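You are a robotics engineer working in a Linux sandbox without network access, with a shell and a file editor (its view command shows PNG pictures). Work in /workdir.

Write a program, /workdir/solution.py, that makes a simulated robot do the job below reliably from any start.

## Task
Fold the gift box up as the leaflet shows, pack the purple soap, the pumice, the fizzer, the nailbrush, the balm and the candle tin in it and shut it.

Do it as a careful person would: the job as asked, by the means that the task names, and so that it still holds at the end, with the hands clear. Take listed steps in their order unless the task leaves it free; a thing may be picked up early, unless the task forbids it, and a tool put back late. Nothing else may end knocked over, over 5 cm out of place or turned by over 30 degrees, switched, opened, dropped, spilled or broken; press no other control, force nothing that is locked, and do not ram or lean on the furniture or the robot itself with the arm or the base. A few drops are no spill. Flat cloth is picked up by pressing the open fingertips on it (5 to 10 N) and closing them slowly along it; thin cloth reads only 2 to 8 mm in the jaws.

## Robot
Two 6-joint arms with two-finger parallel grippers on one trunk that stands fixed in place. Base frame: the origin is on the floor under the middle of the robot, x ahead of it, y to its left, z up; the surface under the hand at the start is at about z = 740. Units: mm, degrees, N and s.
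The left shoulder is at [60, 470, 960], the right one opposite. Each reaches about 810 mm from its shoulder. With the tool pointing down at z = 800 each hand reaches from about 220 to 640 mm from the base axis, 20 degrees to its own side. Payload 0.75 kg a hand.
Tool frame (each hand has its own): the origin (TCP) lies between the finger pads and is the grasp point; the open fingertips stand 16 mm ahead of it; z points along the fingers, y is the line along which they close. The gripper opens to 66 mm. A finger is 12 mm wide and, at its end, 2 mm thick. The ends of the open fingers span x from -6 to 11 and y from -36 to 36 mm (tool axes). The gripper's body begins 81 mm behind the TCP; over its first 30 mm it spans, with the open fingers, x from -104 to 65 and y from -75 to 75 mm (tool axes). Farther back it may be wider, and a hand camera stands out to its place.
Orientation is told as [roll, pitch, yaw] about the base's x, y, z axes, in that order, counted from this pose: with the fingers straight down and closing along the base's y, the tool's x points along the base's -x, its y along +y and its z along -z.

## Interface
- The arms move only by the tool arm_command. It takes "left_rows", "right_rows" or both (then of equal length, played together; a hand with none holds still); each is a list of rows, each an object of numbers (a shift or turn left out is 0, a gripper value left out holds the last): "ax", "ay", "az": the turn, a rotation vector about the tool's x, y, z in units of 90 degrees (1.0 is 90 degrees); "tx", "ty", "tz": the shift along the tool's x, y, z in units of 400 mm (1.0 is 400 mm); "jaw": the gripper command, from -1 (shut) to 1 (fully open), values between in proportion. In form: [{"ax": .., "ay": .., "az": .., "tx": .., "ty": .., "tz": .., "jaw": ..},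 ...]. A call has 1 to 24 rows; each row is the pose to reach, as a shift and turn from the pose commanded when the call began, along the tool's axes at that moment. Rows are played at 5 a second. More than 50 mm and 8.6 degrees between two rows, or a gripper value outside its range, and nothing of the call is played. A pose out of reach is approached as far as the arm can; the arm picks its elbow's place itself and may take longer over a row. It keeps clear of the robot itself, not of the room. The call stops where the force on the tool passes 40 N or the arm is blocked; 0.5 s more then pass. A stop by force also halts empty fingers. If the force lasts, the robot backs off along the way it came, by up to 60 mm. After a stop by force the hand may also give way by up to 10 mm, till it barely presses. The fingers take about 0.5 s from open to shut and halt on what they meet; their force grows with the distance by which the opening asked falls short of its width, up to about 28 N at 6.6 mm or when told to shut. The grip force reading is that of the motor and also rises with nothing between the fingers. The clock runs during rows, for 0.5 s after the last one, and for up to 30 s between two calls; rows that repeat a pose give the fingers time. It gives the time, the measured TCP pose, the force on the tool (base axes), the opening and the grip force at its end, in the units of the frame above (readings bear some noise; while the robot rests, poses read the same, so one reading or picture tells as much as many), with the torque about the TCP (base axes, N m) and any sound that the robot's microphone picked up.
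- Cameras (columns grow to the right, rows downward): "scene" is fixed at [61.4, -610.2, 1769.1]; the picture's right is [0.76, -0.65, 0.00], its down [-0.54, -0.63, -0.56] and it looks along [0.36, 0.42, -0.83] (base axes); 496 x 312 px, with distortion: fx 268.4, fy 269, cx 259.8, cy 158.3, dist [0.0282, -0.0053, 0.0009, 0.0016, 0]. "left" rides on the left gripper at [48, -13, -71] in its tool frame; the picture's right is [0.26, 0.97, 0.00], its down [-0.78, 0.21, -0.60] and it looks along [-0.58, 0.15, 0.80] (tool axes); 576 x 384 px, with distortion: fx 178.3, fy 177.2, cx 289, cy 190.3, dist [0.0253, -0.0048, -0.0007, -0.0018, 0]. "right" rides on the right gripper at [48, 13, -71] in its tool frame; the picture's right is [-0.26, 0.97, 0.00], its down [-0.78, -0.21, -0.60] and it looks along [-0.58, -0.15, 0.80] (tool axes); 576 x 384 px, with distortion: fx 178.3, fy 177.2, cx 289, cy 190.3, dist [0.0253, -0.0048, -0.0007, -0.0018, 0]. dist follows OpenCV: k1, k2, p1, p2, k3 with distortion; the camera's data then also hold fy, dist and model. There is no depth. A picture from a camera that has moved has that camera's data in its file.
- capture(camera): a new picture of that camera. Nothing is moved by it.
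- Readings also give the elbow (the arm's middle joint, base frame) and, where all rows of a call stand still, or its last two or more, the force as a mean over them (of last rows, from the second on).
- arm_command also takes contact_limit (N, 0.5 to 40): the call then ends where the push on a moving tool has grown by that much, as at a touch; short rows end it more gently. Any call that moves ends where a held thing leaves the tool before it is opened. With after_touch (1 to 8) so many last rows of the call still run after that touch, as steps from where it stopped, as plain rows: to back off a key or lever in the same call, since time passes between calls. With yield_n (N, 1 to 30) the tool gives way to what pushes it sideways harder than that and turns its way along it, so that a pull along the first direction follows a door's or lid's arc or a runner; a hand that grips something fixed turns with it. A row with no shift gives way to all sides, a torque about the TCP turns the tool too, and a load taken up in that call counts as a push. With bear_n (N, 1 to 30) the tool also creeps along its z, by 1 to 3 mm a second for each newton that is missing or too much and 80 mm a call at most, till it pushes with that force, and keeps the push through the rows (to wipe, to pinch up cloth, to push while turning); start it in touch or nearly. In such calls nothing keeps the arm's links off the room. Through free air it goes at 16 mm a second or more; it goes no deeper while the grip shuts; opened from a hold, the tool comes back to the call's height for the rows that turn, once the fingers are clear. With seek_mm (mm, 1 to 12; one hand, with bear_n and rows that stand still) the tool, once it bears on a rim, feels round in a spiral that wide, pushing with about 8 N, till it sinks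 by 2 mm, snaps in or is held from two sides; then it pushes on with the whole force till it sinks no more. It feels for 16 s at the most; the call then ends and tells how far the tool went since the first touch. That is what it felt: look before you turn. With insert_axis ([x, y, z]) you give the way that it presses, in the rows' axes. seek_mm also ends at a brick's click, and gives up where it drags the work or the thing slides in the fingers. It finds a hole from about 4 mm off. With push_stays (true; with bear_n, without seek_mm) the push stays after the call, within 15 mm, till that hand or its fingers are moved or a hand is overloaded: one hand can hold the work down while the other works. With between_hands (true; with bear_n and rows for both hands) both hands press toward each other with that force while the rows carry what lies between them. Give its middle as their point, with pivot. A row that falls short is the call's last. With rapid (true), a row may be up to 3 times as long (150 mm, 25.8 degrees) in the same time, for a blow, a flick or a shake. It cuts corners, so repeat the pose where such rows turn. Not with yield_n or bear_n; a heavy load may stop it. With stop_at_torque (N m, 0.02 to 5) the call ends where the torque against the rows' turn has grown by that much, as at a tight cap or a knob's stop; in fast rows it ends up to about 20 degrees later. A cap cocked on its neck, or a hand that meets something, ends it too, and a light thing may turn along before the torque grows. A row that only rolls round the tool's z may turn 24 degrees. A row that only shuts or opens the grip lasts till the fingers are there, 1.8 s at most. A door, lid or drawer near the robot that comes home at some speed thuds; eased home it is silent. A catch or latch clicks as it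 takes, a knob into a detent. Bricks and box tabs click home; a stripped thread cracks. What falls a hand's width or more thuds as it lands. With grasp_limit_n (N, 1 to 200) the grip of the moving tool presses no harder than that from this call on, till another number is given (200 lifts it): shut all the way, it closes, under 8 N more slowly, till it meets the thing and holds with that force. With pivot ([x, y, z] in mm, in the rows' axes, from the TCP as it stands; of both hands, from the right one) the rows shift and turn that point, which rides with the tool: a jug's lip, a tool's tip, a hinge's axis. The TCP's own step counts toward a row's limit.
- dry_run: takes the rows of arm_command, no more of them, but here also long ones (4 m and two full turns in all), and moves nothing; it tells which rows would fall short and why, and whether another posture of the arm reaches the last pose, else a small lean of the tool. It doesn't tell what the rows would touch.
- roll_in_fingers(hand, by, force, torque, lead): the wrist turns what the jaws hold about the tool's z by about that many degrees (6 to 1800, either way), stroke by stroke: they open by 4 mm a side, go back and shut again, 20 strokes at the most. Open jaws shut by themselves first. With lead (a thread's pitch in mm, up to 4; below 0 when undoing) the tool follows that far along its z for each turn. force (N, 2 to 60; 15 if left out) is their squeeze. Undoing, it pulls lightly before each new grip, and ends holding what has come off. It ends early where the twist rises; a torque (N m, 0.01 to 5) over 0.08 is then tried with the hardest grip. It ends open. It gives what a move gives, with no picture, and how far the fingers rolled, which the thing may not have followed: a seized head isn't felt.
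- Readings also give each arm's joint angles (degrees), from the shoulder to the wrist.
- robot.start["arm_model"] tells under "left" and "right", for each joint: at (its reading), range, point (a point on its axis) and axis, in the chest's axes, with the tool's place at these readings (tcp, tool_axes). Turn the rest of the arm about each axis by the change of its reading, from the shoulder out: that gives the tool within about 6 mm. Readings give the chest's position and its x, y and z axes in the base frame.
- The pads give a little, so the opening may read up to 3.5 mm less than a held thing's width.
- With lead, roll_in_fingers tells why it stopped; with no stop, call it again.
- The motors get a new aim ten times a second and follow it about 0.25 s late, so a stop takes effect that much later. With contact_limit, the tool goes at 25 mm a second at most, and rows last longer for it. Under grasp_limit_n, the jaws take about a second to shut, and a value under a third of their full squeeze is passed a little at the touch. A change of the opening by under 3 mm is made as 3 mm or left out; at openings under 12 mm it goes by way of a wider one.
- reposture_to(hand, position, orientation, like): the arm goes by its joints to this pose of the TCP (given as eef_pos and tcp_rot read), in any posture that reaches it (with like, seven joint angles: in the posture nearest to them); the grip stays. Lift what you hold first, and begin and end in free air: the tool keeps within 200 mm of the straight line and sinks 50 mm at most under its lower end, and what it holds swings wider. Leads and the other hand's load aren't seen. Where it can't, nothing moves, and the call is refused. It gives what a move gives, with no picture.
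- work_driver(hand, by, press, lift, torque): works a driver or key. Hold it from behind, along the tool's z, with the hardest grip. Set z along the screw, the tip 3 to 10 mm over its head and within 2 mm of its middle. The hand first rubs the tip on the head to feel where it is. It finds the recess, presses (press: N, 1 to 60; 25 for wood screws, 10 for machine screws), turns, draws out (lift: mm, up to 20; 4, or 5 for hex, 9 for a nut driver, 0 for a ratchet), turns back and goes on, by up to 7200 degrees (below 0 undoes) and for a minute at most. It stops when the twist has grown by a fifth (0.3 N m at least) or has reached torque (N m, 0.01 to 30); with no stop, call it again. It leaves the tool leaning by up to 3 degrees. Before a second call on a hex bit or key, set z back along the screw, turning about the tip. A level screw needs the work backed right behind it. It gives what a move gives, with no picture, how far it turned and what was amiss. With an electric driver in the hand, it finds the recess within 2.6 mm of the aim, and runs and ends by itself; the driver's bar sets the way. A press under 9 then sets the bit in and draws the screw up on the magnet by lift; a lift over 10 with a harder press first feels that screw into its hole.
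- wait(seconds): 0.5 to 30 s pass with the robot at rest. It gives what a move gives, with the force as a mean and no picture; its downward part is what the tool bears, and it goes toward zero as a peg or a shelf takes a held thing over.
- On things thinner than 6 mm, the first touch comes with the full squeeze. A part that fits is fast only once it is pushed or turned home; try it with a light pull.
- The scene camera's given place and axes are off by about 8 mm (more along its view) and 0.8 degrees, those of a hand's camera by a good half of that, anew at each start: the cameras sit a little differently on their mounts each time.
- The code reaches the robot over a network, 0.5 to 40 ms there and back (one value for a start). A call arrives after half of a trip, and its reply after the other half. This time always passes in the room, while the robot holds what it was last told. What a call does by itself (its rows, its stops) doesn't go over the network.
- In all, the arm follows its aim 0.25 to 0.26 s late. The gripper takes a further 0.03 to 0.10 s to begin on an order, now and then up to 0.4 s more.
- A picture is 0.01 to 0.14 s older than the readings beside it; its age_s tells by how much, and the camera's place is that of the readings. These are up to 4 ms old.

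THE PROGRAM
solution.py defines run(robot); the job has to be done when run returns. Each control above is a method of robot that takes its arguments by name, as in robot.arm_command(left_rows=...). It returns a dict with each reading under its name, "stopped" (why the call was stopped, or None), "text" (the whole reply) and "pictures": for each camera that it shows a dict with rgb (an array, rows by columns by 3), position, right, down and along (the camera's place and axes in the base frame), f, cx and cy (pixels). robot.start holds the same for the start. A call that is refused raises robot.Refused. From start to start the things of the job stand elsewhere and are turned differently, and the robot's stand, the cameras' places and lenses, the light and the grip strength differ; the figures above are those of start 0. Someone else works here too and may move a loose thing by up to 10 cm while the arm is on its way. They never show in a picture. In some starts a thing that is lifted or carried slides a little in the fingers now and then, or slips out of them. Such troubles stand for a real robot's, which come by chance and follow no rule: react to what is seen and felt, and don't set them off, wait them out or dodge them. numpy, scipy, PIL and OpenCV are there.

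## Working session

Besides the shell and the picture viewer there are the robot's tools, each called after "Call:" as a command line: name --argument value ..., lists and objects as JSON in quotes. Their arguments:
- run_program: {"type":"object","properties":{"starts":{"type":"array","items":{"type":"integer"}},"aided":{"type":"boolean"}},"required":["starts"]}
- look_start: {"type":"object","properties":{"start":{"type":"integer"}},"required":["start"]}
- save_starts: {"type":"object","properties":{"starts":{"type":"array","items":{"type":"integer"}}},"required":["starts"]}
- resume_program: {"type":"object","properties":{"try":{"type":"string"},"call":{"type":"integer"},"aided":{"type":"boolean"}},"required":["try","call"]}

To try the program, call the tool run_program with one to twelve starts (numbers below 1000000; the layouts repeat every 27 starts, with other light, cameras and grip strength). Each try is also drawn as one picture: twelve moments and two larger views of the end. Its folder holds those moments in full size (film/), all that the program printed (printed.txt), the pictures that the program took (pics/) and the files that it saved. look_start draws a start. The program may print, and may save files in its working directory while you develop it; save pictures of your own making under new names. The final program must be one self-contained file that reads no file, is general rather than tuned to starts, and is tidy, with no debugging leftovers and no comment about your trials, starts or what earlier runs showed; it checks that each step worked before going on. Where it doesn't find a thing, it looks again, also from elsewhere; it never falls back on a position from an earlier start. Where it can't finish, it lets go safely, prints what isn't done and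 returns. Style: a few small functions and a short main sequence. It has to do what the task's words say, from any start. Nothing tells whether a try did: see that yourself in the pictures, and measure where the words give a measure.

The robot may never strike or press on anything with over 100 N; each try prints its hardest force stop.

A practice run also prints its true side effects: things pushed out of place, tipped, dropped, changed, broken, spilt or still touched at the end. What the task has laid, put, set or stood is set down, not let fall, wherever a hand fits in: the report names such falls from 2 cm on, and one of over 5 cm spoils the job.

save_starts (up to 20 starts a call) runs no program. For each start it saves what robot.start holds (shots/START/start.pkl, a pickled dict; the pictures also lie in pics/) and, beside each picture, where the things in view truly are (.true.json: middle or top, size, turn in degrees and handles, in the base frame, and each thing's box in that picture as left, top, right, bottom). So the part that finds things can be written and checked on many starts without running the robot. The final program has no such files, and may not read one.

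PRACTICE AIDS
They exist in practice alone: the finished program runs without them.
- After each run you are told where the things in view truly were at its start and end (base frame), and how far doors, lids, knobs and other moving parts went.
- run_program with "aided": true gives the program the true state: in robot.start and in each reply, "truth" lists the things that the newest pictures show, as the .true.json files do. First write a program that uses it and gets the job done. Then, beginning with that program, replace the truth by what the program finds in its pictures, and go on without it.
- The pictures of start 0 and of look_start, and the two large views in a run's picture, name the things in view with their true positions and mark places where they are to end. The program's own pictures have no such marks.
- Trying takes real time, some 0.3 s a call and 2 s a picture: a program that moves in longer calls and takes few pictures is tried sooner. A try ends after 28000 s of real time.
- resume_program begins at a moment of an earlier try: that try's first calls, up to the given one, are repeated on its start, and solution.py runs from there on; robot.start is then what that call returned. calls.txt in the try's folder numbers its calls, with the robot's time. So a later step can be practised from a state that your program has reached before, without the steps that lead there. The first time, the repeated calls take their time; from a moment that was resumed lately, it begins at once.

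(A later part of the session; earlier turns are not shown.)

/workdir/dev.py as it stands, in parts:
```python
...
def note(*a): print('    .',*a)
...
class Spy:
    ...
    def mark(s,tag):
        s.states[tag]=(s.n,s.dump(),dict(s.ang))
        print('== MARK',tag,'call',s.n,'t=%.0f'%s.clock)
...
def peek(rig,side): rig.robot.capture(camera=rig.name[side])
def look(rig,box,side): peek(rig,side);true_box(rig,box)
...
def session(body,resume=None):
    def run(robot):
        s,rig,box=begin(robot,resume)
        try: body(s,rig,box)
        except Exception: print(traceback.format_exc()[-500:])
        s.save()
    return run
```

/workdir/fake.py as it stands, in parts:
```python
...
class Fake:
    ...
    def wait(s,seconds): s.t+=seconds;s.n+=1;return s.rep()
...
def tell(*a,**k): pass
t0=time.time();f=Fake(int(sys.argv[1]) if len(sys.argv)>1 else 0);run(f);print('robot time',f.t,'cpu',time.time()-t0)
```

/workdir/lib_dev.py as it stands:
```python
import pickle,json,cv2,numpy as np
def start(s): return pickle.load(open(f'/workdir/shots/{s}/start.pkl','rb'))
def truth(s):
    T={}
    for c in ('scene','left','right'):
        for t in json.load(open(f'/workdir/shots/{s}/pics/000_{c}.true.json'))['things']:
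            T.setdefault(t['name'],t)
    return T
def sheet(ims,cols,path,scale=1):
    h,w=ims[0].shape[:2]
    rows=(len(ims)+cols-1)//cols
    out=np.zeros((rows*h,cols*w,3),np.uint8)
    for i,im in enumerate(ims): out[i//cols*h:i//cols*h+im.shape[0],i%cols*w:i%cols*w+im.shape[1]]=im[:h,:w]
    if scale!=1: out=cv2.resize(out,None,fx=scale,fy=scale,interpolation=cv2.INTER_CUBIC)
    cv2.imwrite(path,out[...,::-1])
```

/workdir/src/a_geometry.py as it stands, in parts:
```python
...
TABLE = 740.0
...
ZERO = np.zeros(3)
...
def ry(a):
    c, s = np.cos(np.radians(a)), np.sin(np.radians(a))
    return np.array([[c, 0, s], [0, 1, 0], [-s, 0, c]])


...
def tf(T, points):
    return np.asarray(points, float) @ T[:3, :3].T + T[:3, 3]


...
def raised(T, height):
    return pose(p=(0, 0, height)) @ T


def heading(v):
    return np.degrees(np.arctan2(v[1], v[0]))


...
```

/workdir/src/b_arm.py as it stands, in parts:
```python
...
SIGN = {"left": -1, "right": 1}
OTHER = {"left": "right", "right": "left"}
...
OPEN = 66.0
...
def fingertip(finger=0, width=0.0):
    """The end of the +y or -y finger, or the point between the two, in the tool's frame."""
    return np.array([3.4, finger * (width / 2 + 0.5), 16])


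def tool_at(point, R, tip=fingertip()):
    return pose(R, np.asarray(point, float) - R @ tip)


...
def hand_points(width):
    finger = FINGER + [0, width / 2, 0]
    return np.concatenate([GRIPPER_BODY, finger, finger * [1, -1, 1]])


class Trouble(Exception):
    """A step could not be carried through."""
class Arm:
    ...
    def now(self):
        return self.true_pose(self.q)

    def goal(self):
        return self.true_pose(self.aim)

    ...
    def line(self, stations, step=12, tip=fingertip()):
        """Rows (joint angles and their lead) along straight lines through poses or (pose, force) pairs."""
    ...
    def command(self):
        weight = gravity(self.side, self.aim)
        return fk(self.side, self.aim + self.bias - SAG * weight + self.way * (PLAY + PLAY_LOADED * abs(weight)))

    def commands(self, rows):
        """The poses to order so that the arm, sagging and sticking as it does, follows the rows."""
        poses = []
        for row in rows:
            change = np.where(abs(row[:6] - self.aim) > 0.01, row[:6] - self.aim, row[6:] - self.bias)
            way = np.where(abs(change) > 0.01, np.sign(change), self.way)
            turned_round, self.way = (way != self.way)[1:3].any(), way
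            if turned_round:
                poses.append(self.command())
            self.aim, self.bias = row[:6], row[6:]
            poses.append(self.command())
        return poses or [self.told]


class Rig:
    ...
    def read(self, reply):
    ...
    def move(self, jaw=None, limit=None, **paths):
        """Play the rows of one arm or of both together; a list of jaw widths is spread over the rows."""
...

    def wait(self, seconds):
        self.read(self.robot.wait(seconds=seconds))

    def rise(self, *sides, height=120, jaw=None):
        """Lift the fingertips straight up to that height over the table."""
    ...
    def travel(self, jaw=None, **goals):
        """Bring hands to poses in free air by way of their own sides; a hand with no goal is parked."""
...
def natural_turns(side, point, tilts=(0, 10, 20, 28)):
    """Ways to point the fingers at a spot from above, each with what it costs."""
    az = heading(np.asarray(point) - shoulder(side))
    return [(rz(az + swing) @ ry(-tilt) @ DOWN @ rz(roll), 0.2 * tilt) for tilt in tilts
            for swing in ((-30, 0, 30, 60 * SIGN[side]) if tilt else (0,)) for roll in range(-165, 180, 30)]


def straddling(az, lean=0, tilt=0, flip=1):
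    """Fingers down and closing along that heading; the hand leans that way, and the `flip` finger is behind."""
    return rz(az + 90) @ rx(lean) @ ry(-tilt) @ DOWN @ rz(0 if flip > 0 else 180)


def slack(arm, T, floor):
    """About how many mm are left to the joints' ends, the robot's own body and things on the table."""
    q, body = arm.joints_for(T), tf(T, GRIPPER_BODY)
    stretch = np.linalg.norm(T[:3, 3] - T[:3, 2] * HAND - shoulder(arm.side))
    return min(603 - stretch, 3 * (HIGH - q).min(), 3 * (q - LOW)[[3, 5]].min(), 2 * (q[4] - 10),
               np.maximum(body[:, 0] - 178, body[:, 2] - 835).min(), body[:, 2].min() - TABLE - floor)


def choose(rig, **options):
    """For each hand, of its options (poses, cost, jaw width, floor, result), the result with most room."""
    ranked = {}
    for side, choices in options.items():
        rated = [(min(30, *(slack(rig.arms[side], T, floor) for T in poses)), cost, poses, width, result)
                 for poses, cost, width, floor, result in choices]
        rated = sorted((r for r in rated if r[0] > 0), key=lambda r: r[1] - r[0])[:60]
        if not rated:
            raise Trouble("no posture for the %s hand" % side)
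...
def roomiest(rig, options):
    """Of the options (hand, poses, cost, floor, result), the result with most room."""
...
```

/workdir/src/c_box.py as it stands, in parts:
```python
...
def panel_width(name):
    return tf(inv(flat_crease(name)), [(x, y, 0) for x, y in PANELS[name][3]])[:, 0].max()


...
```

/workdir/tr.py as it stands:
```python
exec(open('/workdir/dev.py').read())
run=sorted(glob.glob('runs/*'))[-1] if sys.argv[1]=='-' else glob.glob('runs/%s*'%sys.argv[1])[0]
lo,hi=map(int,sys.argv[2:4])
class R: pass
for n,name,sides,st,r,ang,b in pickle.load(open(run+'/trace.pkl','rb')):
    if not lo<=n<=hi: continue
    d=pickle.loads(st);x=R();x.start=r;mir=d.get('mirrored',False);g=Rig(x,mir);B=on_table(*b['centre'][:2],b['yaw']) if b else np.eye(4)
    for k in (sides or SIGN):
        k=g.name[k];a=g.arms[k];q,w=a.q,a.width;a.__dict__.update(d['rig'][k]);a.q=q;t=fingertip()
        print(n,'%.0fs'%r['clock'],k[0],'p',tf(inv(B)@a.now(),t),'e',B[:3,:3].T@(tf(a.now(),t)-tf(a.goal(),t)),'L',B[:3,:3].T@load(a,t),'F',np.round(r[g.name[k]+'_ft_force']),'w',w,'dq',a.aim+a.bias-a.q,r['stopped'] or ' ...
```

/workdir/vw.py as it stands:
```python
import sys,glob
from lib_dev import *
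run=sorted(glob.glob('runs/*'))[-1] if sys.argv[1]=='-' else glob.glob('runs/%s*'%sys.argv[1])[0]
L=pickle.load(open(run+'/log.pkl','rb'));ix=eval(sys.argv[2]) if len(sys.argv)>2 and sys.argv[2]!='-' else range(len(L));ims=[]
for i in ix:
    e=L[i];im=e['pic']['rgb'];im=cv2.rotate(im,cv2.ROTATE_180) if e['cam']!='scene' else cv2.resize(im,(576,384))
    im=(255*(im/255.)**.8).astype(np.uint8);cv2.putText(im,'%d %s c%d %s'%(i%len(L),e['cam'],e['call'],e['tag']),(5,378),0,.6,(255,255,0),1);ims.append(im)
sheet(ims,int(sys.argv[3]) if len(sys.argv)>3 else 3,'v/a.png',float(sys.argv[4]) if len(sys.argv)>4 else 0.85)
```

```bash
cd /workdir; cat > src/e_fold.py <<'E'

# ---------------------------------------------------------------- folding


def down(force):
    return np.array([0, 0, -float(force)])


class Astride:
    """A hand set across a crease; its places are those of the finger on the crease's inner side."""

    def __init__(self, rig, box, name, side, along, tilt, flip):
        self.rig, self.box, self.name, self.side = rig, box, name, side
        self.along, self.tilt, self.flip, self.level = along, tilt, flip, 0.0
        self.arm = rig.arms[side]

    def tip(self, width):
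        return fingertip(-self.flip, width)

    def at(self, out, lean, width, height=0):
        crease = self.box.crease(self.name)
        R = straddling(heading(-crease[:3, 0]), lean, self.tilt, self.flip)
        return tool_at(tf(crease, (out, self.along, height + self.level)), R, self.tip(width))

    def force(self, press, push=0):
        return down(press) - push * self.box.crease(self.name)[:3, 0]

    def follow(self, stations, width=0, **more):
        self.rig.follow(self.side, stations, tip=self.tip(width), **more)

    def land(self, out, lean, width, press, jaw):
        """Come down on the card, feel how high it really is, and press."""
        T = self.at(out, lean, width)
        self.follow([raised(T, 10), T, (T, down(10))], width, jaw=jaw, limit=200)
        self.level += np.clip(tf(self.arm.now(), self.tip(width))[2] - tf(T, self.tip(width))[2], -6, 6)
        self.follow([(self.at(out, lean, width), down(press))], width)

    def tell(self, tag):
        peek(self.rig, self.side)
        tell(self.rig, tag, self.side, self.tip(self.arm.width + 2), self.box.crease(self.name))


def hand_across(rig, box, names, alongs, sides=SIGN):
    options = []
    for way in itertools.product(names, sides, alongs, (-24, -12, 0, 12, 24), (1, -1)):
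        hand = Astride(rig, box, *way)
        poses = [hand.at(0, -3, 50), hand.at(0, 43, 50), hand.at(0, 40, 3), hand.at(-50, 35, 66), hand.at(-50, 35, 20)]
        options.append((hand.side, poses, 0.4 * abs(hand.tilt) + 0.05 * abs(hand.along), -5, hand))
    return roomiest(rig, options)


def come_over(hand, out=0, height=55):
    hand.rig.travel(jaw={hand.side: OPEN}, **{hand.side: hand.at(out, 0, 56, 120)})
    hand.follow([hand.at(out, 0, 56, height)], step=25)
    look(hand.rig, hand.box, hand.side)


def lever(hand, width):
    """Prise a flat panel off the table: one finger stands inside its crease, the other lifts its edge."""
    span, force = width + 6, hand.force(19, 5)
    hand.land(-6, -3.5, span, 19, min(OPEN, width + 14))
    hand.follow([(hand.at(-6, a, span), down(19)) for a in np.linspace(-3, -1, 5)], span, jaw=width - 14, limit=13)
    for leans in np.split(np.linspace(0, 45, 32), 4):
        if hand.arm.width > width - 8:
            hand.follow([(hand.at(-6, a, span), force) for a in leans], span)
            lean = leans[-1]
    hand.follow([hand.at(-6, lean - 8, span, 3), hand.at(-6, 0, span, 45)], span, jaw=OPEN, limit=200)


def pinch_up(hand):
    """Close the jaws on a prised-up panel, so that it stands up between them."""
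    hand.land(-7, -1, OPEN, 17, OPEN)
    hand.follow([(hand.at(-3, -1, w), hand.force(17, 4)) for w in np.linspace(58, 3, 14)], 30, jaw=[56, 0], limit=14)
    hand.tell("shut")


def lean_over(hand, lean=40):
    hand.follow([(hand.at(-3, a, 3, 1), down(4)) for a in np.linspace(0, lean, 5)], jaw=0, limit=200)
    hand.rig.wait(2)
    hand.tell("leant")
    hand.follow([hand.at(-3, a, 3, 2) for a in np.linspace(lean, -10, 5)])


def press_over(hand, inside, lean, width):
    """One finger holds the card down while the other pushes the panel over toward it."""
    hand.follow([hand.at(-25, 0, OPEN, 65), hand.at(-30, 5, OPEN, 35), hand.at(-inside, lean, OPEN, 10)], OPEN, jaw=OPEN)
    hand.land(-inside, lean, OPEN, 19, OPEN)
    hand.tell("down")
    hand.follow([(hand.at(-inside, lean, w), down(19)) for w in np.linspace(OPEN, width, 10)], width, jaw=[OPEN, width])
    hand.rig.wait(3)
    hand.tell("over")
    hand.follow([(hand.at(-inside, lean, w), down(14)) for w in np.linspace(width, OPEN, 6)], width, jaw=[width, OPEN])
    hand.follow([hand.at(-inside, lean, OPEN, 8), hand.at(-30, 5, OPEN, 35), hand.at(-30, 0, OPEN, 75)])
E
cat > solution.py <<'E'
exec(open('/workdir/dev.py').read())
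def body(s,rig,box):
  for name in ('side+','side-'):
    h=hand_across(rig,box,[name],(-50,0,50));side=h.side;come_over(h)
    for k in range(3):
        pinch_up(h)
        if h.arm.width<12: break
        h.follow([h.at(-7,0,OPEN,45)],jaw=OPEN);look(rig,box,side);tell(rig,'again');lever(h,51);look(rig,box,side);tell(rig,'levered')
    lean_over(h)
    h.follow([h.at(-15,-10,OPEN,10),h.at(-25,0,OPEN,70)],jaw=OPEN);look(rig,box,side);tell(rig,'pinched');s.mark('pin'+name)
    press_over(h,50,35,40);look(rig,box,side);tell(rig,'pressed');s.mark('pre'+name)
run=session(body,('039_start0','flap'))
E
python3 fake.py | tail -8
```

```text
    . room 24
== MARK pinside+ call 138 t=29
== MARK preside+ call 148 t=47
    . room 13
== MARK pinside- call 163 t=74
== MARK preside- call 173 t=91
robot time 91.39999999999999 cpu 0.5882949829101562
```

Call:
resume_program --try "039_start0" --call 123 --aided true

```text
start 0: the program ran to its end; ended at 279 s after 57 calls; force stops 0; side effects: none; picture: runs/041_start0/film.png
truly, at the start (base frame, mm): gift box middle [390.0, 13.0, 741.0], turned 12.0 degrees; purple soap middle [550.0, 255.0, 750.0], turned 81.0 degrees; gift box inside top [389.0, 14.0, 743.0], turned 12.0 degrees; pumice middle [572.0, 496.0, 750.0], turned 145.0 degrees; fizzer middle [681.0, -171.0, 749.0], turned 29.0 degrees; nailbrush middle [674.0, -369.0, 751.0], turned 100.0 degrees; balm middle [423.0, 543.0, 749.0], turned 128.0 degrees; candle tin middle [529.0, -372.0, 749.0], turned -107.0 degrees; gift box left back ear middle [256.0, 104.0, 741.0], turned to 0.0 degrees (shut 90.0, open 0.0); gift box back wall middle [365.0, 127.0, 741.0], turned to -0.0 degrees (shut 90.0, open 0.0); gift box left lid wing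 middle [242.0, 219.0, 741.0], turned to 0.0 degrees (shut 90.0, open 0.0); gift box left side middle [280.0, -11.0, 741.0], turned to 0.0 degrees (shut 90.0, open 0.0); gift box lid middle [342.0, 237.0, 741.0], turned to 0.0 degrees (shut 90.0, open 0.0); gift box right back ear middle [475.0, 150.0, 741.0], turned to 0.0 degrees (shut 90.0, open 0.0); gift box right lid wing middle [441.0, 261.0, 741.0], turned to 0.0 degrees (shut 90.0, open 0.0); gift box lid flap middle [320.0, 342.0, 741.0], turned to 0.0 degrees (shut 90.0, open 0.0)
truly, at the end (base frame, mm): gift box middle [299.0, -4.0, 741.0], turned 13.0 degrees; purple soap middle [550.0, 255.0, 750.0], turned 81.0 degrees; gift box inside top [298.0, -2.0, 743.0], turned 13.0 degrees; pumice middle [572.0, 496.0, 750.0], turned 145.0 degrees; fizzer middle [681.0, -171.0, 749.0], turned 29.0 degrees; nailbrush middle [674.0, -369.0, 751.0], turned 100.0 degrees; balm middle [423.0, 543.0, 749.0], turned 128.0 degrees; candle tin middle [529.0, -372.0, 749.0], turned -107.0 degrees; gift box right side middle [407.0, 21.0, 749.0], turned to 16.1 degrees (shut 90.0, open 0.0); gift box right back ear middle [381.0, 134.0, 749.0], turned to 0.0 degrees (shut 90.0, open 0.0); gift box back wall middle [273.0, 110.0, 742.0], turned to 0.0 degrees (shut 90.0, open 0.0); gift box right front ear middle [433.0, -94.0, 749.0], turned to -0.1 degrees (shut 90.0, open 0.0); gift box front wall middle [325.0, -118.0, 742.0], turned to 0.4 degrees (shut 90.0, open 0.0); gift box right lid wing middle [345.0, 245.0, 750.0], turned to 26.5 degrees (shut 90.0, open 0.0); gift box left side middle [191.0, -29.0, 750.0], turned to 19.7 degrees (shut 90.0, open 0.0); gift box lid middle [248.0, 220.0, 742.0], turned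 to -0.0 degrees (shut 90.0, open 0.0)
truly, parts that move: gift box left back ear turns from 90 (shut) to 0 (open) degrees: 0 at the start, 0 to 0 on the way, -0 at the end; gift box back wall turns from 90 (shut) to 0 (open) degrees: -0 at the start, -0 to 0.1 on the way, 0 at the end; gift box left lid wing turns from 90 (shut) to 0 (open) degrees: 0 at the start, 0 to 0.2 on the way, 0.2 at the end; gift box left side turns from 90 (shut) to 0 (open) degrees: 0 at the start, 0 to 19.7 on the way, 19.7 at the end; gift box lid turns from 90 (shut) to 0 (open) degrees: 0 at the start, -0.1 to 0 on the way, -0 at the end; gift box right back ear turns from 90 (shut) to 0 (open) degrees: 0 at the start, 0 to 0 on the way, 0 at the end; gift box right lid wing turns from 90 (shut) to 0 (open) degrees: 0 at the start, 0 to 26.6 on the way, 26.5 at the end; gift box lid flap turns from 90 (shut) to 0 (open) degrees: 0 at the start, 0 to 17.3 on the way, 17.3 at the end
    . room 29
132 shut [353.0, 10.0] 15.0 wing+=26 rim=-1 s+=25 s-=20 | p[-22.  49.   2.] e[-0.2 -1.3  2.5] L[ -3.5  -0.8 -19.2] F15 w37.7
134 again [350.0, 8.0] 14.0 wing+=26 rim=-1 s+=22
140 levered [341.0, 5.0] 14.0 wing+=26 s+=22 s-=20
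144 shut [317.0, -1.0] 14.0 wing+=26 s+=28 s-=20 | p[-20.  49.   2.] e[ 0.8 -0.9  3.2] L[ -3.9  -0.4 -19.5] F15 w36.4
146 again [313.0, -3.0] 14.0 wing+=26 s+=22 s-=20
152 levered [302.0, -6.0] 13.0 wing+=26 s+=21 s-=20
156 shut [276.0, -10.0] 13.0 wing+=26 s+=28 s-=20 | p[-22.  49.   2.] e[-0.9 -0.8  3.1] L[ -3.   -1.8 -20.5] F13 w37.1
158 again [273.0, -11.0] 12.0 wing+=26 s+=22 s-=20
164 levered [264.0, -13.0] 12.0 wing+=26 s+=22 s-=20
167 leant [264.0, -13.0] 12.0 wing+=26 s+=22 s-=20 | p[-1. 51.  1.] e[1.9 0.9 0.2] L[-0.2 -0.8 -4.5] F2 w0.0
170 pinched [298.0, -7.0] 13.0 wing+=26 s+=16 s-=20
== MARK pinside+ call 170 t=260
174 down [297.0, -6.0] 13.0 wing+=26 s+=16 s-=20 | p[-50.  51.  -0.] e[-0.1  0.8  0. ] L[ -1.    2.9 -17.3] F11 w64.6
177 over [300.0, -4.0] 13.0 wing+=26 s+=16 s-=20 | p[-47.  52.  -1.] e[ 2.7  2.4 -0.8] L[ -1.5   2.5 -18.4] F21 w37.4
180 pressed [299.0, -4.0] 13.0 wing+=26 s+=16 s-=20
== MARK preside+ call 180 t=279
    . room -9
Traceback (most recent call last):
  File "<string>", line 70, in run
  File "solution.py", line 4, in body
    h=hand_across(rig,box,[name],(-50,0,50));side=h.side;come_over(h)
  File "/workdir/src/e_fold.py", line 49, in hand_across
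    return roomiest(rig, options)
  File "/workdir/src/b_arm.py", line 322, in roomiest
    raise Trouble("no hand gets there")
<run_path>.Trouble: no hand gets there
```

```bash
cd /workdir; python3 vw.py - "[1,2,4]" 3 1.0
```

```text
(no output)
```

View /workdir/v/a.png

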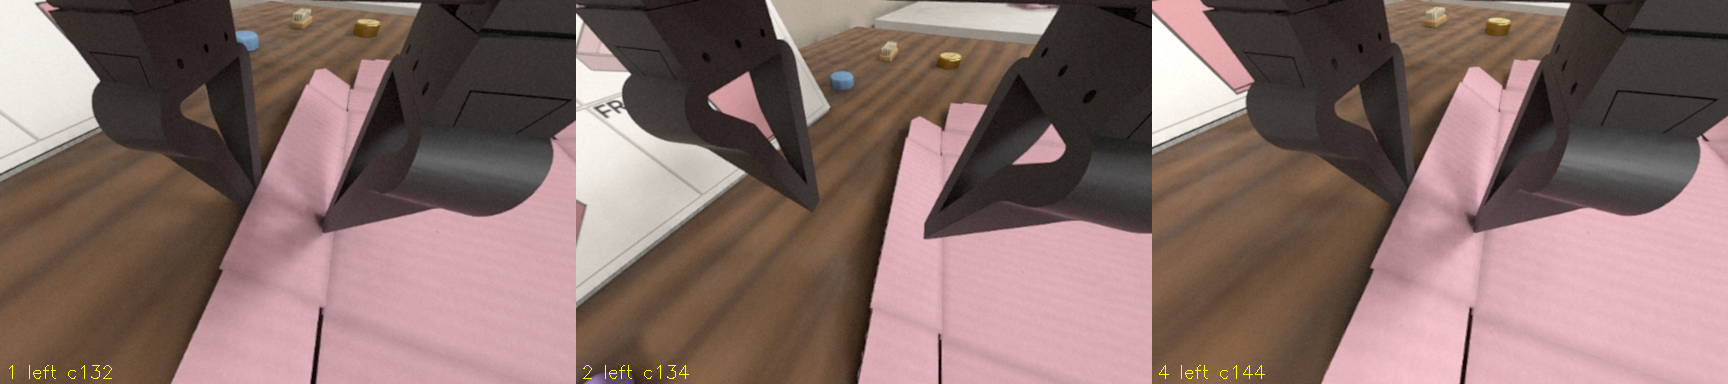

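```bash
cd /workdir; cp src/e_fold.py old/e_fold_v2.py; python3 - <<'E'
s=open('src/b_arm.py').read()
s=s[:s.index('def choose(')]+'''def ranked(rig, side, options):
    """The options (poses, cost, jaw width, floor, result) that the hand can take, the roomiest first."""
    rated = [(min(30, *(slack(rig.arms[side], T, floor) for T in poses)), cost, poses, width, result)
             for poses, cost, width, floor, result in options]
    return sorted((r for r in rated if r[0] > 0), key=lambda r: r[1] - r[0])[:60]


def choose(rig, options):
    """The hand and the result of the roomiest option; `options` lists them for a hand."""
    best = [(r[0] - r[1], side, r[4]) for side in SIGN for r in ranked(rig, side, options(side))[:1]]
    if not best:
        raise Trouble("no hand gets there")
    note("score", [(round(b[0]), b[1]) for b in best])
    return max(best, key=lambda b: b[0])[1:]


def choose_pair(rig, work, hold):
    """The working hand and the results of one option for each hand that keep well apart."""
    best = (-np.inf, -1)
    for side in SIGN:
        lists = [[(room, cost, np.concatenate([tf(T, hand_points(width)) for T in poses]), result)
                  for room, cost, poses, width, result in ranked(rig, hand, options(hand))]
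                 for hand, options in ((side, work), (OTHER[side], hold))]
        for start in lists[0][:12:3] if lists[1] else []:
            picks = [start, None]
            for k in (1, 0, 1):
                room, cost, points, _ = picks[1 - k]
                tree = cKDTree(points)
                gaps = [tree.query(r[2], distance_upper_bound=42)[0].min() - 12 for r in lists[k]]
                scores = [min(gap, room, r[0]) + 0.3 * (min(gap, 30) + room + r[0]) - cost - r[1] - 99 * (gap < 0)
                          for gap, r in zip(gaps, lists[k])]
                picks[k] = lists[k][int(np.argmax(scores))]
            best = max(best, (max(scores), gaps[int(np.argmax(scores))], side, picks), key=lambda b: b[0])
    if best[1] < 0:
        raise Trouble("the two hands find no room")
    note("%s gap %.0f room %.0f %.0f" % (best[2], best[1], best[3][0][0], best[3][1][0]))
    return best[2], best[3][0][3], best[3][1][3]
'''
s=s.replace('''    def wait(self, seconds):''','''    def land(self, side, T, tip, press, jaw=None):
        """Come down on the card and press; gives how much higher than thought it lies."""
        self.follow(side, [raised(T, 10), T, (T, down(10))], 12, tip, jaw, limit=200)
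        level = np.clip(tf(self.arms[side].now(), tip)[2] - tf(T, tip)[2], -6, 6)
        self.follow(side, [(raised(T, level), down(press))], 12, tip)
        return level

    def wait(self, seconds):''')
open('src/b_arm.py','w').write(s)
s=open('src/a_geometry.py').read()
s+='''

def down(force):
    return np.array([0, 0, -float(force)])
'''
open('src/a_geometry.py','w').write(s)
E
cat > src/e_fold.py <<'E'

# ---------------------------------------------------------------- folding

TILTS, FLIPS = (-24, -12, 0, 12, 24), (1, -1)


def on_arc(radius, angle, behind=CARD / 2):
    """In a crease's frame, a point just behind a panel that stands at this angle."""
    return ry(-angle) @ [radius, 0, -behind]


def across(box, name, point, along, lean, tilt, flip, tip, skew=0):
    """The pose of a hand set across a crease, with a fingertip at a point of the crease's frame."""
    crease = box.crease(name)
    return tool_at(tf(crease, np.add(point, [0, along, 0])), straddling(heading(-crease[:3, 0]) + skew, lean, tilt, flip), tip)


def lever(rig, box, name, alongs):
    """Prise a flat panel off the table: one finger stands inside its crease, the other lifts its edge."""
    width = panel_width(name) - 3 * (name == "inner")

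    def grip(lean, way):
        return across(box, name, (-6, 0, 0), way[0], lean, *way[1:], fingertip(-way[2], width + 6))

    side, way = choose(rig, lambda side: [
        ([grip(lean, way) for lean in (-3, 20, 40)], 0.4 * abs(way[1]) + 0.05 * abs(way[0]), OPEN, 8, way)
        for way in itertools.product(alongs, TILTS, FLIPS)])
    arm, tip = rig.arms[side], fingertip(-way[2], width + 6)
    rig.travel(jaw={side: OPEN}, **{side: raised(grip(0, way), 120)})
    rig.follow(side, [raised(grip(0, way), 50)], 25)
    for _ in range(6):
        look(rig, box, side)
        print("   ", name, "set %.1f" % box.angle[name])
        if box.angle[name] > 9:
            return
        level = rig.land(side, grip(-3.5, way), tip, 19, min(OPEN, width + 14))
        rig.follow(side, [(raised(grip(a, way), level), down(19)) for a in np.linspace(-3, -1, 5)], 12, tip, width - 14, 13)
        force, lean = down(19) - 5 * box.crease(name)[:3, 0], 0
        while lean < 40 and arm.width > width - 8:
            rig.follow(side, [(raised(grip(a, way), level), force) for a in lean + np.linspace(0, 10, 8)], 12, tip)
            lean += 10
        rig.follow(side, [raised(grip(lean - 8, way), level + 3), raised(grip(0, way), 50)], 12, tip, OPEN, 200)
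    raise Trouble("the %s would not come up" % name)


def take_places(rig, box, options, spots, jaw, floor=50):
    """One hand comes to press the card down at one of the spots, the other over the start of its work."""
    def holds(hand):
        return [([tool_at(box.point(*spot, CARD), R)], cost, 0, floor, (spot, R))
                for spot in spots for R, cost in natural_turns(hand, box.point(*spot, 0))]

    side, (start, way), (spot, R) = choose_pair(rig, options, holds)
    holder, hold = OTHER[side], tool_at(box.point(*spot, CARD / 2), R)
    lift = TABLE + 120 - min(tf(T, fingertip())[2] for T in (start, hold))
    rig.travel(jaw={side: jaw, holder: 0}, **{side: raised(start, lift), holder: raised(hold, lift)})
    rig.move(**{side: rig.arms[side].line([raised(start, 50)], 25), holder: rig.arms[holder].line([raised(hold, 50)], 25)})
    rig.land(holder, hold, fingertip(), 20)
    look(rig, box, side)
    print("   ", side, way if not hasattr(way, "shape") else "", spot)
    return side, way


def let_go(rig, box, side):
    rig.follow(OTHER[side], [rig.arms[OTHER[side]].goal()])
    rig.rise()
    look(rig, box, side)
    tell(rig, "done")


def scoop(rig, box, name, alongs, spots, route, floor=50):
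    """Get a finger under a prised-up panel and carry it along the route: (point, force) in its crease's frame."""
    def stations(along, tilt, flip, skew):
        return [(across(box, name, point, along, -18, tilt, flip, fingertip(flip, OPEN), skew), box.crease(name)[:3, :3] @ force)
                for point, force in route]

    options = []
    for way in itertools.product(alongs, TILTS, FLIPS, (-12, 0, 12)):
        poses = [T for T, _ in stations(*way)]
        cost = 0.05 * abs(way[0]) + 0.3 * abs(way[1]) + 0.4 * abs(way[3])
        options.append(([poses[0], poses[len(poses) // 2], poses[-1]], cost, OPEN, 28, (poses[0], way)))
    side, way = take_places(rig, box, lambda hand: options, spots, OPEN, floor)
    path, tip = stations(*way), fingertip(way[2], OPEN)
    rig.follow(side, path[:2], 12, tip)
    for k in range(2, len(path), 4):
        rig.follow(side, path[k:k + 4], 8, tip)
        peek(rig, side)
        tell(rig, "arc", side, tip, box.crease(name))
    rig.wait(3)
    rig.follow(side, [(T, F * f) for (T, F), f in zip(path[:-7:-1], (0.8, 0.6, 0.4, 0.2, 0, 0))], 10, tip)
    let_go(rig, box, side)


def turn_over(width, start, end, torque=0.2):
    """The route of a fingertip that starts outside a panel and folds it that far."""
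    radius = width - 9
    route = [(np.array([width + 11, 0, 3.0]), ZERO), (np.array([width + 2, 0, 3.0]), ZERO)]
    for angle in np.linspace(min(start, 20), end, 12):
        route.append((on_arc(radius, angle) + [np.interp(angle, (20, 80), (6, 0)), 0, np.interp(angle, (20, 80), (-9, 0))],
                      ry(-angle) @ [-2 * (angle < 70), 0, torque / radius * 1e3]))
    return route


def fold_ear(rig, box, name, spots, end=148):
    tip = fingertip() - [0, 0, 15]

    def stations(R):
        crease = box.crease(name)
        top = np.array([0, 22 * np.sign(crease[2, 1]), 0])
        return [(tool_at(tf(crease, on_arc(36, a, 12) + top), R, tip), crease[:3, :3] @ ry(-a) @ [0, 0, 1.5 * (a > box.angle[name])])
                for a in np.linspace(box.angle[name] - 25, end, 12)]

    def options(hand):
        turns = natural_turns(hand, box.crease(name)[:3, 3])
        paths = [[T for T, _ in stations(R)] for R, _ in turns]
        return [(poses[:9:4] + poses[-1:], cost, 0, 60, (poses[0], R)) for poses, (R, cost) in zip(paths, turns)]

    side, R = take_places(rig, box, options, spots, 0, 60)
    path = stations(R)
    for k in range(0, 12, 6):
        rig.follow(side, path[k:k + 6], 10, tip)
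        peek(rig, side)
        tell(rig, "ear", side, tip, box.crease(name))
    rig.wait(3)
    rig.follow(side, [T for T, _ in path[:-7:-1]], 12, tip)
    let_go(rig, box, side)
E
cat > solution.py <<'E'
exec(open('/workdir/dev.py').read())
def body(s,rig,box):
  for name in ('side+','side-'):
    scoop(rig,box,name,(-50,0,50),[(0,-60),(0,0),(0,60)],turn_over(51,box.angle[name],140));s.mark(name+'up')
run=session(body,('039_start0','flap'))
E
python3 fake.py | tail -12
```

```text
    . left gap inf room 30 30
    left (50, 24, -1, 0) (0, -60)
== MARK side+up call 143 t=34
    . right gap inf room 4 30
    right (50, 12, 1, 0) (0, 60)
== MARK side-up call 162 t=67
robot time 66.50000000000001 cpu 1.727630853652954
```

Call:
resume_program --try "039_start0" --call 123 --aided true

```text
start 0: the program ran to its end; ended at 250 s after 39 calls; force stops 0; side effects: none; picture: runs/042_start0/film.png
truly, at the start (base frame, mm): gift box middle [390.0, 13.0, 741.0], turned 12.0 degrees; purple soap middle [550.0, 255.0, 750.0], turned 81.0 degrees; gift box inside top [389.0, 14.0, 743.0], turned 12.0 degrees; pumice middle [572.0, 496.0, 750.0], turned 145.0 degrees; fizzer middle [681.0, -171.0, 749.0], turned 29.0 degrees; nailbrush middle [674.0, -369.0, 751.0], turned 100.0 degrees; balm middle [423.0, 543.0, 749.0], turned 128.0 degrees; candle tin middle [529.0, -372.0, 749.0], turned -107.0 degrees; gift box left back ear middle [256.0, 104.0, 741.0], turned to 0.0 degrees (shut 90.0, open 0.0); gift box back wall middle [365.0, 127.0, 741.0], turned to -0.0 degrees (shut 90.0, open 0.0); gift box left lid wing middle [242.0, 219.0, 741.0], turned to 0.0 degrees (shut 90.0, open 0.0); gift box left side middle [280.0, -11.0,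 741.0], turned to 0.0 degrees (shut 90.0, open 0.0); gift box lid middle [342.0, 237.0, 741.0], turned to 0.0 degrees (shut 90.0, open 0.0); gift box right back ear middle [475.0, 150.0, 741.0], turned to 0.0 degrees (shut 90.0, open 0.0); gift box right lid wing middle [441.0, 261.0, 741.0], turned to 0.0 degrees (shut 90.0, open 0.0); gift box lid flap middle [320.0, 342.0, 741.0], turned to 0.0 degrees (shut 90.0, open 0.0)
truly, at the end (base frame, mm): gift box middle [401.0, 32.0, 742.0], turned 29.0 degrees; purple soap middle [550.0, 255.0, 750.0], turned 81.0 degrees; gift box inside top [401.0, 34.0, 743.0], turned 29.0 degrees; pumice middle [572.0, 496.0, 750.0], turned 145.0 degrees; fizzer middle [681.0, -171.0, 749.0], turned 29.0 degrees; nailbrush middle [674.0, -369.0, 751.0], turned 100.0 degrees; candle tin middle [529.0, -372.0, 749.0], turned -107.0 degrees; gift box left side middle [309.0, -19.0, 758.0], turned to 39.7 degrees (shut 90.0, open 0.0); gift box left front ear middle [366.0, -122.0, 758.0], turned to 0.1 degrees (shut 90.0, open 0.0); gift box back wall middle [345.0, 135.0, 742.0], turned to 0.0 degrees (shut 90.0, open 0.0); gift box left back ear middle [252.0, 83.0, 758.0], turned to -0.0 degrees (shut 90.0, open 0.0); gift box front wall middle [458.0, -70.0, 742.0], turned to 0.1 degrees (shut 90.0, open 0.0); gift box right back ear middle [441.0, 188.0, 750.0], turned to 1.2 degrees (shut 90.0, open 0.0); gift box right side middle [498.0, 86.0, 750.0], turned to 18.6 degrees (shut 90.0, open 0.0); gift box wall top middle [472.0, -96.0, 742.0], turned to -0.7 degrees (shut 90.0, open 0.0); gift box inner wall middle [486.0, -120.0, 749.0], turned to 18.1 degrees (shut 90.0, open 0.0)
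truly, parts that move: gift box left back ear turns from 90 (shut) to 0 (open) degrees: 0 at the start, 0 to 0 on the way, -0 at the end; gift box back wall turns from 90 (shut) to 0 (open) degrees: -0 at the start, -0 to 1.7 on the way, 0 at the end; gift box left lid wing turns from 90 (shut) to 0 (open) degrees: 0 at the start, 0 to 0.2 on the way, 0.2 at the end; gift box left side turns from 90 (shut) to 0 (open) degrees: 0 at the start, 0 to 73.6 on the way, 39.7 at the end; gift box lid turns from 90 (shut) to 0 (open) degrees: 0 at the start, -0.2 to 0 on the way, -0 at the end; gift box right back ear turns from 90 (shut) to 0 (open) degrees: 0 at the start, 0 to 1.2 on the way, 1.2 at the end; gift box right lid wing turns from 90 (shut) to 0 (open) degrees: 0 at the start, 0 to 26.6 on the way, 26.5 at the end; gift box lid flap turns from 90 (shut) to 0 (open) degrees: 0 at the start, 0 to 17.3 on the way, 17.3 at the end
    . left gap inf room 30 30
    left (50, 12, 1, 0) (0, -60)
134 arc [378.0, 17.0] 15.0 inner=18 rim=-1 s+=19 s-=20 | p[13. 35. 36.] e[-16.9 -15.2   8.4] L[-0.6  0.5 -4. ] F12 w65.6
136 arc [378.0, 17.0] 15.0 inner=18 rim=-1 s+=19 s-=20 | p[-20.  39.  48.] e[-17.2 -11.5   5.9] L[ 0.5 -1.5 -5.6] F12 w65.6
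138 arc [378.0, 17.0] 15.0 inner=18 rim=-1 s+=19 s-=20 | p[-43.  46.  27.] e[-12.   -4.   -1.1] L[ 0.1 -0.7 -3.5] F3 w65.6
143 done [379.0, 18.0] 16.0 inner=18 rim=-1 s+=19 s-=20
== MARK side+up call 143 t=218
    . right gap inf room 11 30
    right (50, 24, -1, 12) (0, 60)
153 arc [385.0, 21.0] 19.0 tilt2 inner=18 rim=-1 back=2 s+=19 s-=44 | p[27. 56. 27.] e[-2.5  5.5 -1.5] L[-5.8 -3.2  0.3] F8 w66.0
155 arc [392.0, 26.0] 22.0 tilt2 inner=18 rim=-1 back=2 be+=1 s+=19 s-=74 | p[-6. 58. 40.] e[-3.2  8.2 -2.2] L[-6.2 -4.4 -1.9] F12 w66.0
157 arc [401.0, 33.0] 28.0 inner=18 rim=-1 be+=1 s+=19 s-=72 | p[-25.  54.  22.] e[ 5.9  4.3 -5.9] L[-8.1 -4.5 -4.4] F13 w66.0
162 done [401.0, 32.0] 29.0 inner=18 rim=-1 be+=1 s+=19 s-=40
== MARK side-up call 162 t=250
```

```bash
cd /workdir; python3 tr.py - 129 133 | cut -c1-140; python3 vw.py - "[0,1,5,6]" 4 0.75
```

```text
129 199s r p [ -4.9 -60.4   0.4] e [-4.9 -0.3 -1. ] L [  6.3   4.2 -14.2] F [-3. -4. 15.] w 0.0 dq [-0.2  1.6 -0.1 -0.3  0.1  0.4] 
130 200s r p [ -4.8 -60.3   0.4] e [-4.8 -0.2  0.1] L [  7.3   5.  -25.8] F [-5. -7. 30.] w 0.0 dq [-0.1  3.   0.5 -0.8  0.1  0.7] 
132 202s l p [109.7  46.8  23.5] e [ 2.1 -3.2  8.7] L [ 1.4 -2.4 -5.5] F [12. -8. -3.] w 65.6 dq [-0.1  0.8  0.4  0.2 -0.1 -0.2] 
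133 204s l p [67.9 36.  48. ] e [-16.8 -14.    8.4] L [-1.1  1.2 -3.2] F [ 9. -6. -4.] w 65.6 dq [ 0.1  0.6  0.4  0.   0.2 -0.1] 
```

View /workdir/v/a.png

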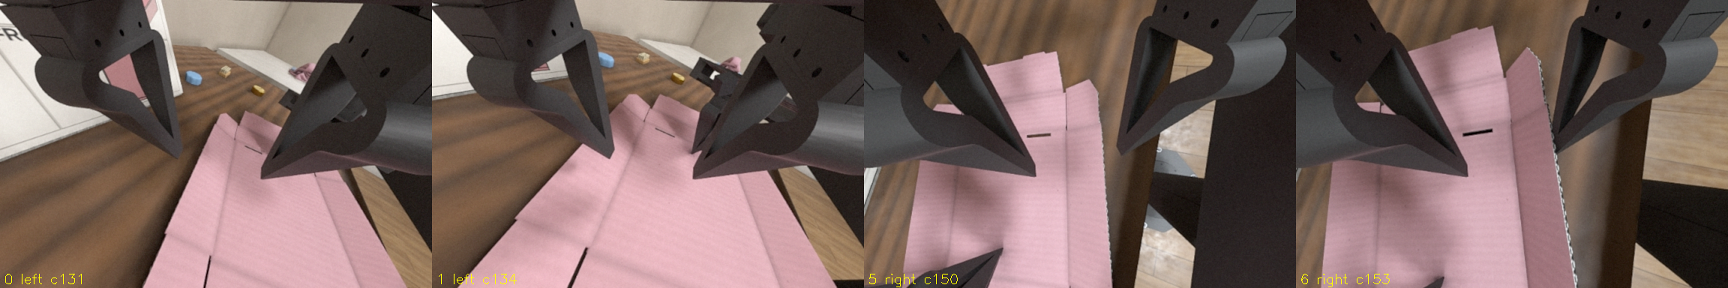

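```bash
cd /workdir; python3 - <<'E'
s=open('src/b_arm.py').read()
old=s[s.index('        poses = []\n        for row in rows:'):s.index('        return poses or [self.told]')]
new='''        poses, pace = [], 0
        for row in rows:
            change = np.where(abs(row[:6] - self.aim) > 0.01, row[:6] - self.aim, row[6:] - self.bias)
            way = np.where(abs(change) > 0.01, np.sign(change), self.way)
            turning = (way != self.way)[1:3]
            poses += poses[-1:] * 2 * int((turning & (pace > 0.3)).any())
            self.way, pace = way, abs(change[1:3])
            if turning.any():
                poses.append(self.command())
            self.aim, self.bias = row[:6], row[6:]
            poses.append(self.command())
'''
open('src/b_arm.py','w').write(s.replace(old,new))
s=open('src/e_fold.py').read()
new='''def fold(rig, box, name, alongs, lean=52, hold=3):
    """Take a prised-up panel by its faces, so that it stands up between the fingers, and lean it over."""
    width = panel_width(name) - 3 * (name == "inner")
    depth = np.clip(width * np.sin(np.radians(box.angle[name])), 0, 22)
    rest = width - depth

    def gripping(angle, way):
        gap = min(depth / np.tan(np.radians(angle)), width * np.cos(np.radians(angle)))
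        return across(box, name, on_arc(width, angle, 0) - [0, 0, depth], way[0], 0, *way[1:], fingertip(way[2], gap + CARD))

    def leaning(lean, way):
        return across(box, name, on_arc(rest, 90 + lean - np.clip(lean, 0, 6), 0), way[0], lean, *way[1:], fingertip())

    side, way = choose(rig, lambda side: [
        ([gripping(20, way), leaning(0, way), leaning(lean, way)], 0.4 * abs(way[1]) + 0.05 * abs(way[0]), OPEN, -20, way)
        for way in itertools.product(alongs, TILTS, FLIPS)])
    arm, tip = rig.arms[side], fingertip(-way[2], OPEN)
    start = lambda: across(box, name, on_arc(width, box.angle[name], 0) + [10, 0, -depth], way[0], 0, *way[1:], fingertip(way[2], OPEN))
    rig.travel(jaw={side: OPEN}, **{side: raised(start(), 120)})
    rig.follow(side, [raised(start(), 50)], 25)
    look(rig, box, side)
    angle = box.angle[name]
    if angle < 25:
        level = rig.land(side, start(), tip, 10, OPEN)
    else:
        level = 0
        rig.follow(side, [start()])
    rig.follow(side, [(raised(gripping(angle, way), level), down(8))] * 2, tip=tip, jaw=0, limit=15)
    rig.wait(0.5)
    peek(rig, side); tell(rig, "shut", side, fingertip(), box.crease(name))
    for angles in np.split(np.linspace(angle + 2, 90, 15), 3):
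        rig.follow(side, [(raised(gripping(a, way), level), down(5)) for a in angles], 2.5)
        peek(rig, side); tell(rig, "rise", side, fingertip(), box.crease(name))
    rig.follow(side, [(raised(leaning(a, way), level), down(2)) for a in np.linspace(0, lean, 6)], limit=200)
    rig.wait(hold)
    peek(rig, side); tell(rig, "leant", side, fingertip(), box.crease(name))
    rig.follow(side, [raised(leaning(a, way), level) for a in np.linspace(lean, -5, 6)])
    rig.follow(side, [leaning(-5, way)], jaw=40)
    rig.follow(side, [raised(leaning(-5, way), 50)])
    look(rig, box, side)
    tell(rig, "done")


'''
open('src/e_fold.py','w').write(s.replace('def take_places(',new+'def take_places('))
E
cat > solution.py <<'E'
exec(open('/workdir/dev.py').read())
def body(s,rig,box):
  for name,hold in (('side+',3),('side-',12)):
    fold(rig,box,name,(-50,0,50),52,hold);s.mark(name+'up')
run=session(body,('039_start0','flap'))
E
sed -i 's/^t0=time.time();f=Fake/def true_box(rig,box):\n    b=rig.robot.things["gift box"]\n    if box.place[2,3]==0: box.place=on_table(*b["centre"][:2],b["yaw"])\nt0=time.time();f=Fake/' fake.py; python3 fake.py | tail -12
```

```text
    . score [(28, 'left')]
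== MARK side+up call 146 t=36
    . score [(4, 'left')]
== MARK side-up call 169 t=81
robot time 80.60000000000001 cpu 0.46340441703796387
```

Call:
resume_program --try "039_start0" --call 123 --aided true

```text
start 0: the program ran to its end; ended at 265 s after 46 calls; force stops 0; side effects: none; picture: runs/043_start0/film.png
truly, at the start (base frame, mm): gift box middle [390.0, 13.0, 741.0], turned 12.0 degrees; purple soap middle [550.0, 255.0, 750.0], turned 81.0 degrees; gift box inside top [389.0, 14.0, 743.0], turned 12.0 degrees; pumice middle [572.0, 496.0, 750.0], turned 145.0 degrees; fizzer middle [681.0, -171.0, 749.0], turned 29.0 degrees; nailbrush middle [674.0, -369.0, 751.0], turned 100.0 degrees; balm middle [423.0, 543.0, 749.0], turned 128.0 degrees; candle tin middle [529.0, -372.0, 749.0], turned -107.0 degrees; gift box left back ear middle [256.0, 104.0, 741.0], turned to 0.0 degrees (shut 90.0, open 0.0); gift box back wall middle [365.0, 127.0, 741.0], turned to -0.0 degrees (shut 90.0, open 0.0); gift box left lid wing middle [242.0, 219.0, 741.0], turned to 0.0 degrees (shut 90.0, open 0.0); gift box left side middle [280.0, -11.0, 741.0], turned to 0.0 degrees (shut 90.0, open 0.0); gift box lid middle [342.0, 237.0, 741.0], turned to 0.0 degrees (shut 90.0, open 0.0); gift box right back ear middle [475.0, 150.0, 741.0], turned to 0.0 degrees (shut 90.0, open 0.0); gift box right lid wing middle [441.0, 261.0, 741.0], turned to 0.0 degrees (shut 90.0, open 0.0); gift box lid flap middle [320.0, 342.0, 741.0], turned to 0.0 degrees (shut 90.0, open 0.0)
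truly, at the end (base frame, mm): gift box middle [386.0, 14.0, 742.0], turned 15.0 degrees; purple soap middle [550.0, 255.0, 750.0], turned 81.0 degrees; gift box inside top [386.0, 16.0, 743.0], turned 15.0 degrees; pumice middle [572.0, 496.0, 750.0], turned 145.0 degrees; fizzer middle [681.0, -171.0, 749.0], turned 29.0 degrees; nailbrush middle [674.0, -369.0, 751.0], turned 100.0 degrees; balm middle [423.0, 543.0, 749.0], turned 128.0 degrees; candle tin middle [529.0, -372.0, 749.0], turned -107.0 degrees; gift box left side middle [299.0, -9.0, 767.0], turned to 81.7 degrees (shut 90.0, open 0.0); gift box left back ear middle [268.0, 103.0, 767.0], turned to -1.1 degrees (shut 90.0, open 0.0); gift box back wall middle [356.0, 127.0, 742.0], turned to -0.1 degrees (shut 90.0, open 0.0); gift box left front ear middle [329.0, -123.0, 767.0], turned to -1.2 degrees (shut 90.0, open 0.0); gift box right side middle [475.0, 38.0, 767.0], turned to 77.9 degrees (shut 90.0, open 0.0); gift box right back ear middle [445.0, 151.0, 766.0], turned to -1.0 degrees (shut 90.0, open 0.0); gift box left lid wing middle [227.0, 212.0, 742.0], turned to 1.2 degrees (shut 90.0, open 0.0); gift box front wall middle [417.0, -99.0, 742.0], turned to 0.0 degrees (shut 90.0, open 0.0)
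truly, parts that move: gift box left back ear turns from 90 (shut) to 0 (open) degrees: 0 at the start, -4.3 to 0 on the way, -1.1 at the end; gift box back wall turns from 90 (shut) to 0 (open) degrees: -0 at the start, -0.1 to 0.5 on the way, -0.1 at the end; gift box left lid wing turns from 90 (shut) to 0 (open) degrees: 0 at the start, 0 to 1.3 on the way, 1.2 at the end; gift box left side turns from 90 (shut) to 0 (open) degrees: 0 at the start, 0 to 137.4 on the way, 81.7 at the end; gift box lid turns from 90 (shut) to 0 (open) degrees: 0 at the start, -0.2 to 0.2 on the way, 0.1 at the end; gift box right back ear turns from 90 (shut) to 0 (open) degrees: 0 at the start, -4.9 to 0 on the way, -1 at the end; gift box right lid wing turns from 90 (shut) to 0 (open) degrees: 0 at the start, 0 to 26.6 on the way, 26.5 at the end; gift box lid flap turns from 90 (shut) to 0 (open) degrees: 0 at the start, 0 to 17.3 on the way, 17.3 at the end
    . score [(28, 'left')]
133 shut [377.0, 15.0] 15.0 wing+=26 rim=-1 s+=27 s-=20 | p[25. 49.  5.] e[ 3.2 -0.9  6.3] L[  1.1  -2.2 -12.9] F5 w33.0
135 rise [378.0, 15.0] 15.0 wing+=26 rim=-1 s+=45 s-=20 | p[26. 48. 18.] e[-1.5 -1.9  2.8] L[ 1.1 -1.  -7.4] F14 w16.0
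137 rise [373.0, 15.0] 15.0 tilt2 wing+=26 rim=-1 s+=55 s-=20 | p[16. 50. 30.] e[0.7 0.1 0.9] L[-0.  -0.2 -5.7] F12 w10.5
139 rise [359.0, 12.0] 15.0 tilt3 wing+=26 rim=-1 s+=59 s-=20 | p[-1. 50. 35.] e[ 0.9 -0.4  1.8] L[ 0.1 -0.4 -6.3] F3 w8.5
142 leant [383.0, 17.0] 16.0 tilt1 wing+=26 be+=-5 s+=138 fe+=-5 s-=20 | p[-24.  48.  27.] e[ 1.1 -1.6  3.9] L[ 1.  -2.  -5.2] F3 w2.0
146 done [383.0, 17.0] 15.0 wing+=26 be+=-1 s+=78 fe+=-1 s-=20
== MARK side+up call 146 t=220
    . score [(7, 'left')]
156 shut [384.0, 17.0] 15.0 wing-=1 be+=-1 s+=78 s-=23 | p[ 23. -50.  -0.] e[0.9 0.  0.6] L[-0.3  1.6 -9.7] F13 w43.2
158 rise [386.0, 17.0] 15.0 wing-=1 be+=-1 s+=78 s-=49 | p[ 23. -49.  19.] e[-4.   1.5  3.2] L[ 0.9  0.1 -7.7] F3 w15.6
160 rise [387.0, 17.0] 15.0 tilt1 wing-=1 be+=-1 s+=78 s-=62 | p[ 14. -49.  30.] e[-1.3  0.8  1.7] L[ 0.2  0.3 -6.6] F4 w8.8
162 rise [396.0, 20.0] 15.0 tilt1 wing-=1 be+=-1 s+=78 s-=73 | p[ -2. -50.  33.] e[ 0.1 -0.1  0.1] L[-0.   0.1 -5.2] F6 w5.1
165 leant [386.0, 15.0] 15.0 tilt2 wing-=1 fe-=-4 be+=-1 s+=78 s-=137 be-=-4 | p[-27. -48.  26.] e[-2.6  2.4  2.9] L[ 0.2  0.2 -2.2] F6 w2.0
169 done [386.0, 14.0] 15.0 wing-=1 fe-=-1 be+=-1 s+=78 s-=82 be-=-1
== MARK side-up call 169 t=265
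```

```bash
cd /workdir; cat > solution.py <<'E'
exec(open('/workdir/dev.py').read())
def body(s,rig,box):
  fold(rig,box,'inner',(-20,0,20),52,3);s.mark('innerup')
  for name,spots in (('front ear+',[(0,120),(0,60)]),('front ear-',[(0,120),(0,60)]),('back ear+',[(0,-60),(0,-20),(-30,200)]),('back ear-',[(0,-60),(0,-20),(30,200)])):
    fold_ear(rig,box,name,spots);s.mark(name)
run=session(body,('043_start0','side-up'))
E
python3 fake.py | tail -22
```

```text
    . score [(14, 'right')]
== MARK innerup call 192 t=34
    . right gap inf room 30 25
    right  (0, 120)
== MARK front ear+ call 208 t=63
    . right gap inf room 30 25
    right  (0, 120)
== MARK front ear- call 223 t=87
    . left gap 30 room 30 24
    left  (0, -60)
== MARK back ear+ call 239 t=120
    . left gap inf room 29 24
    left  (0, -60)
== MARK back ear- call 255 t=152
robot time 152.0 cpu 2.940974235534668
```

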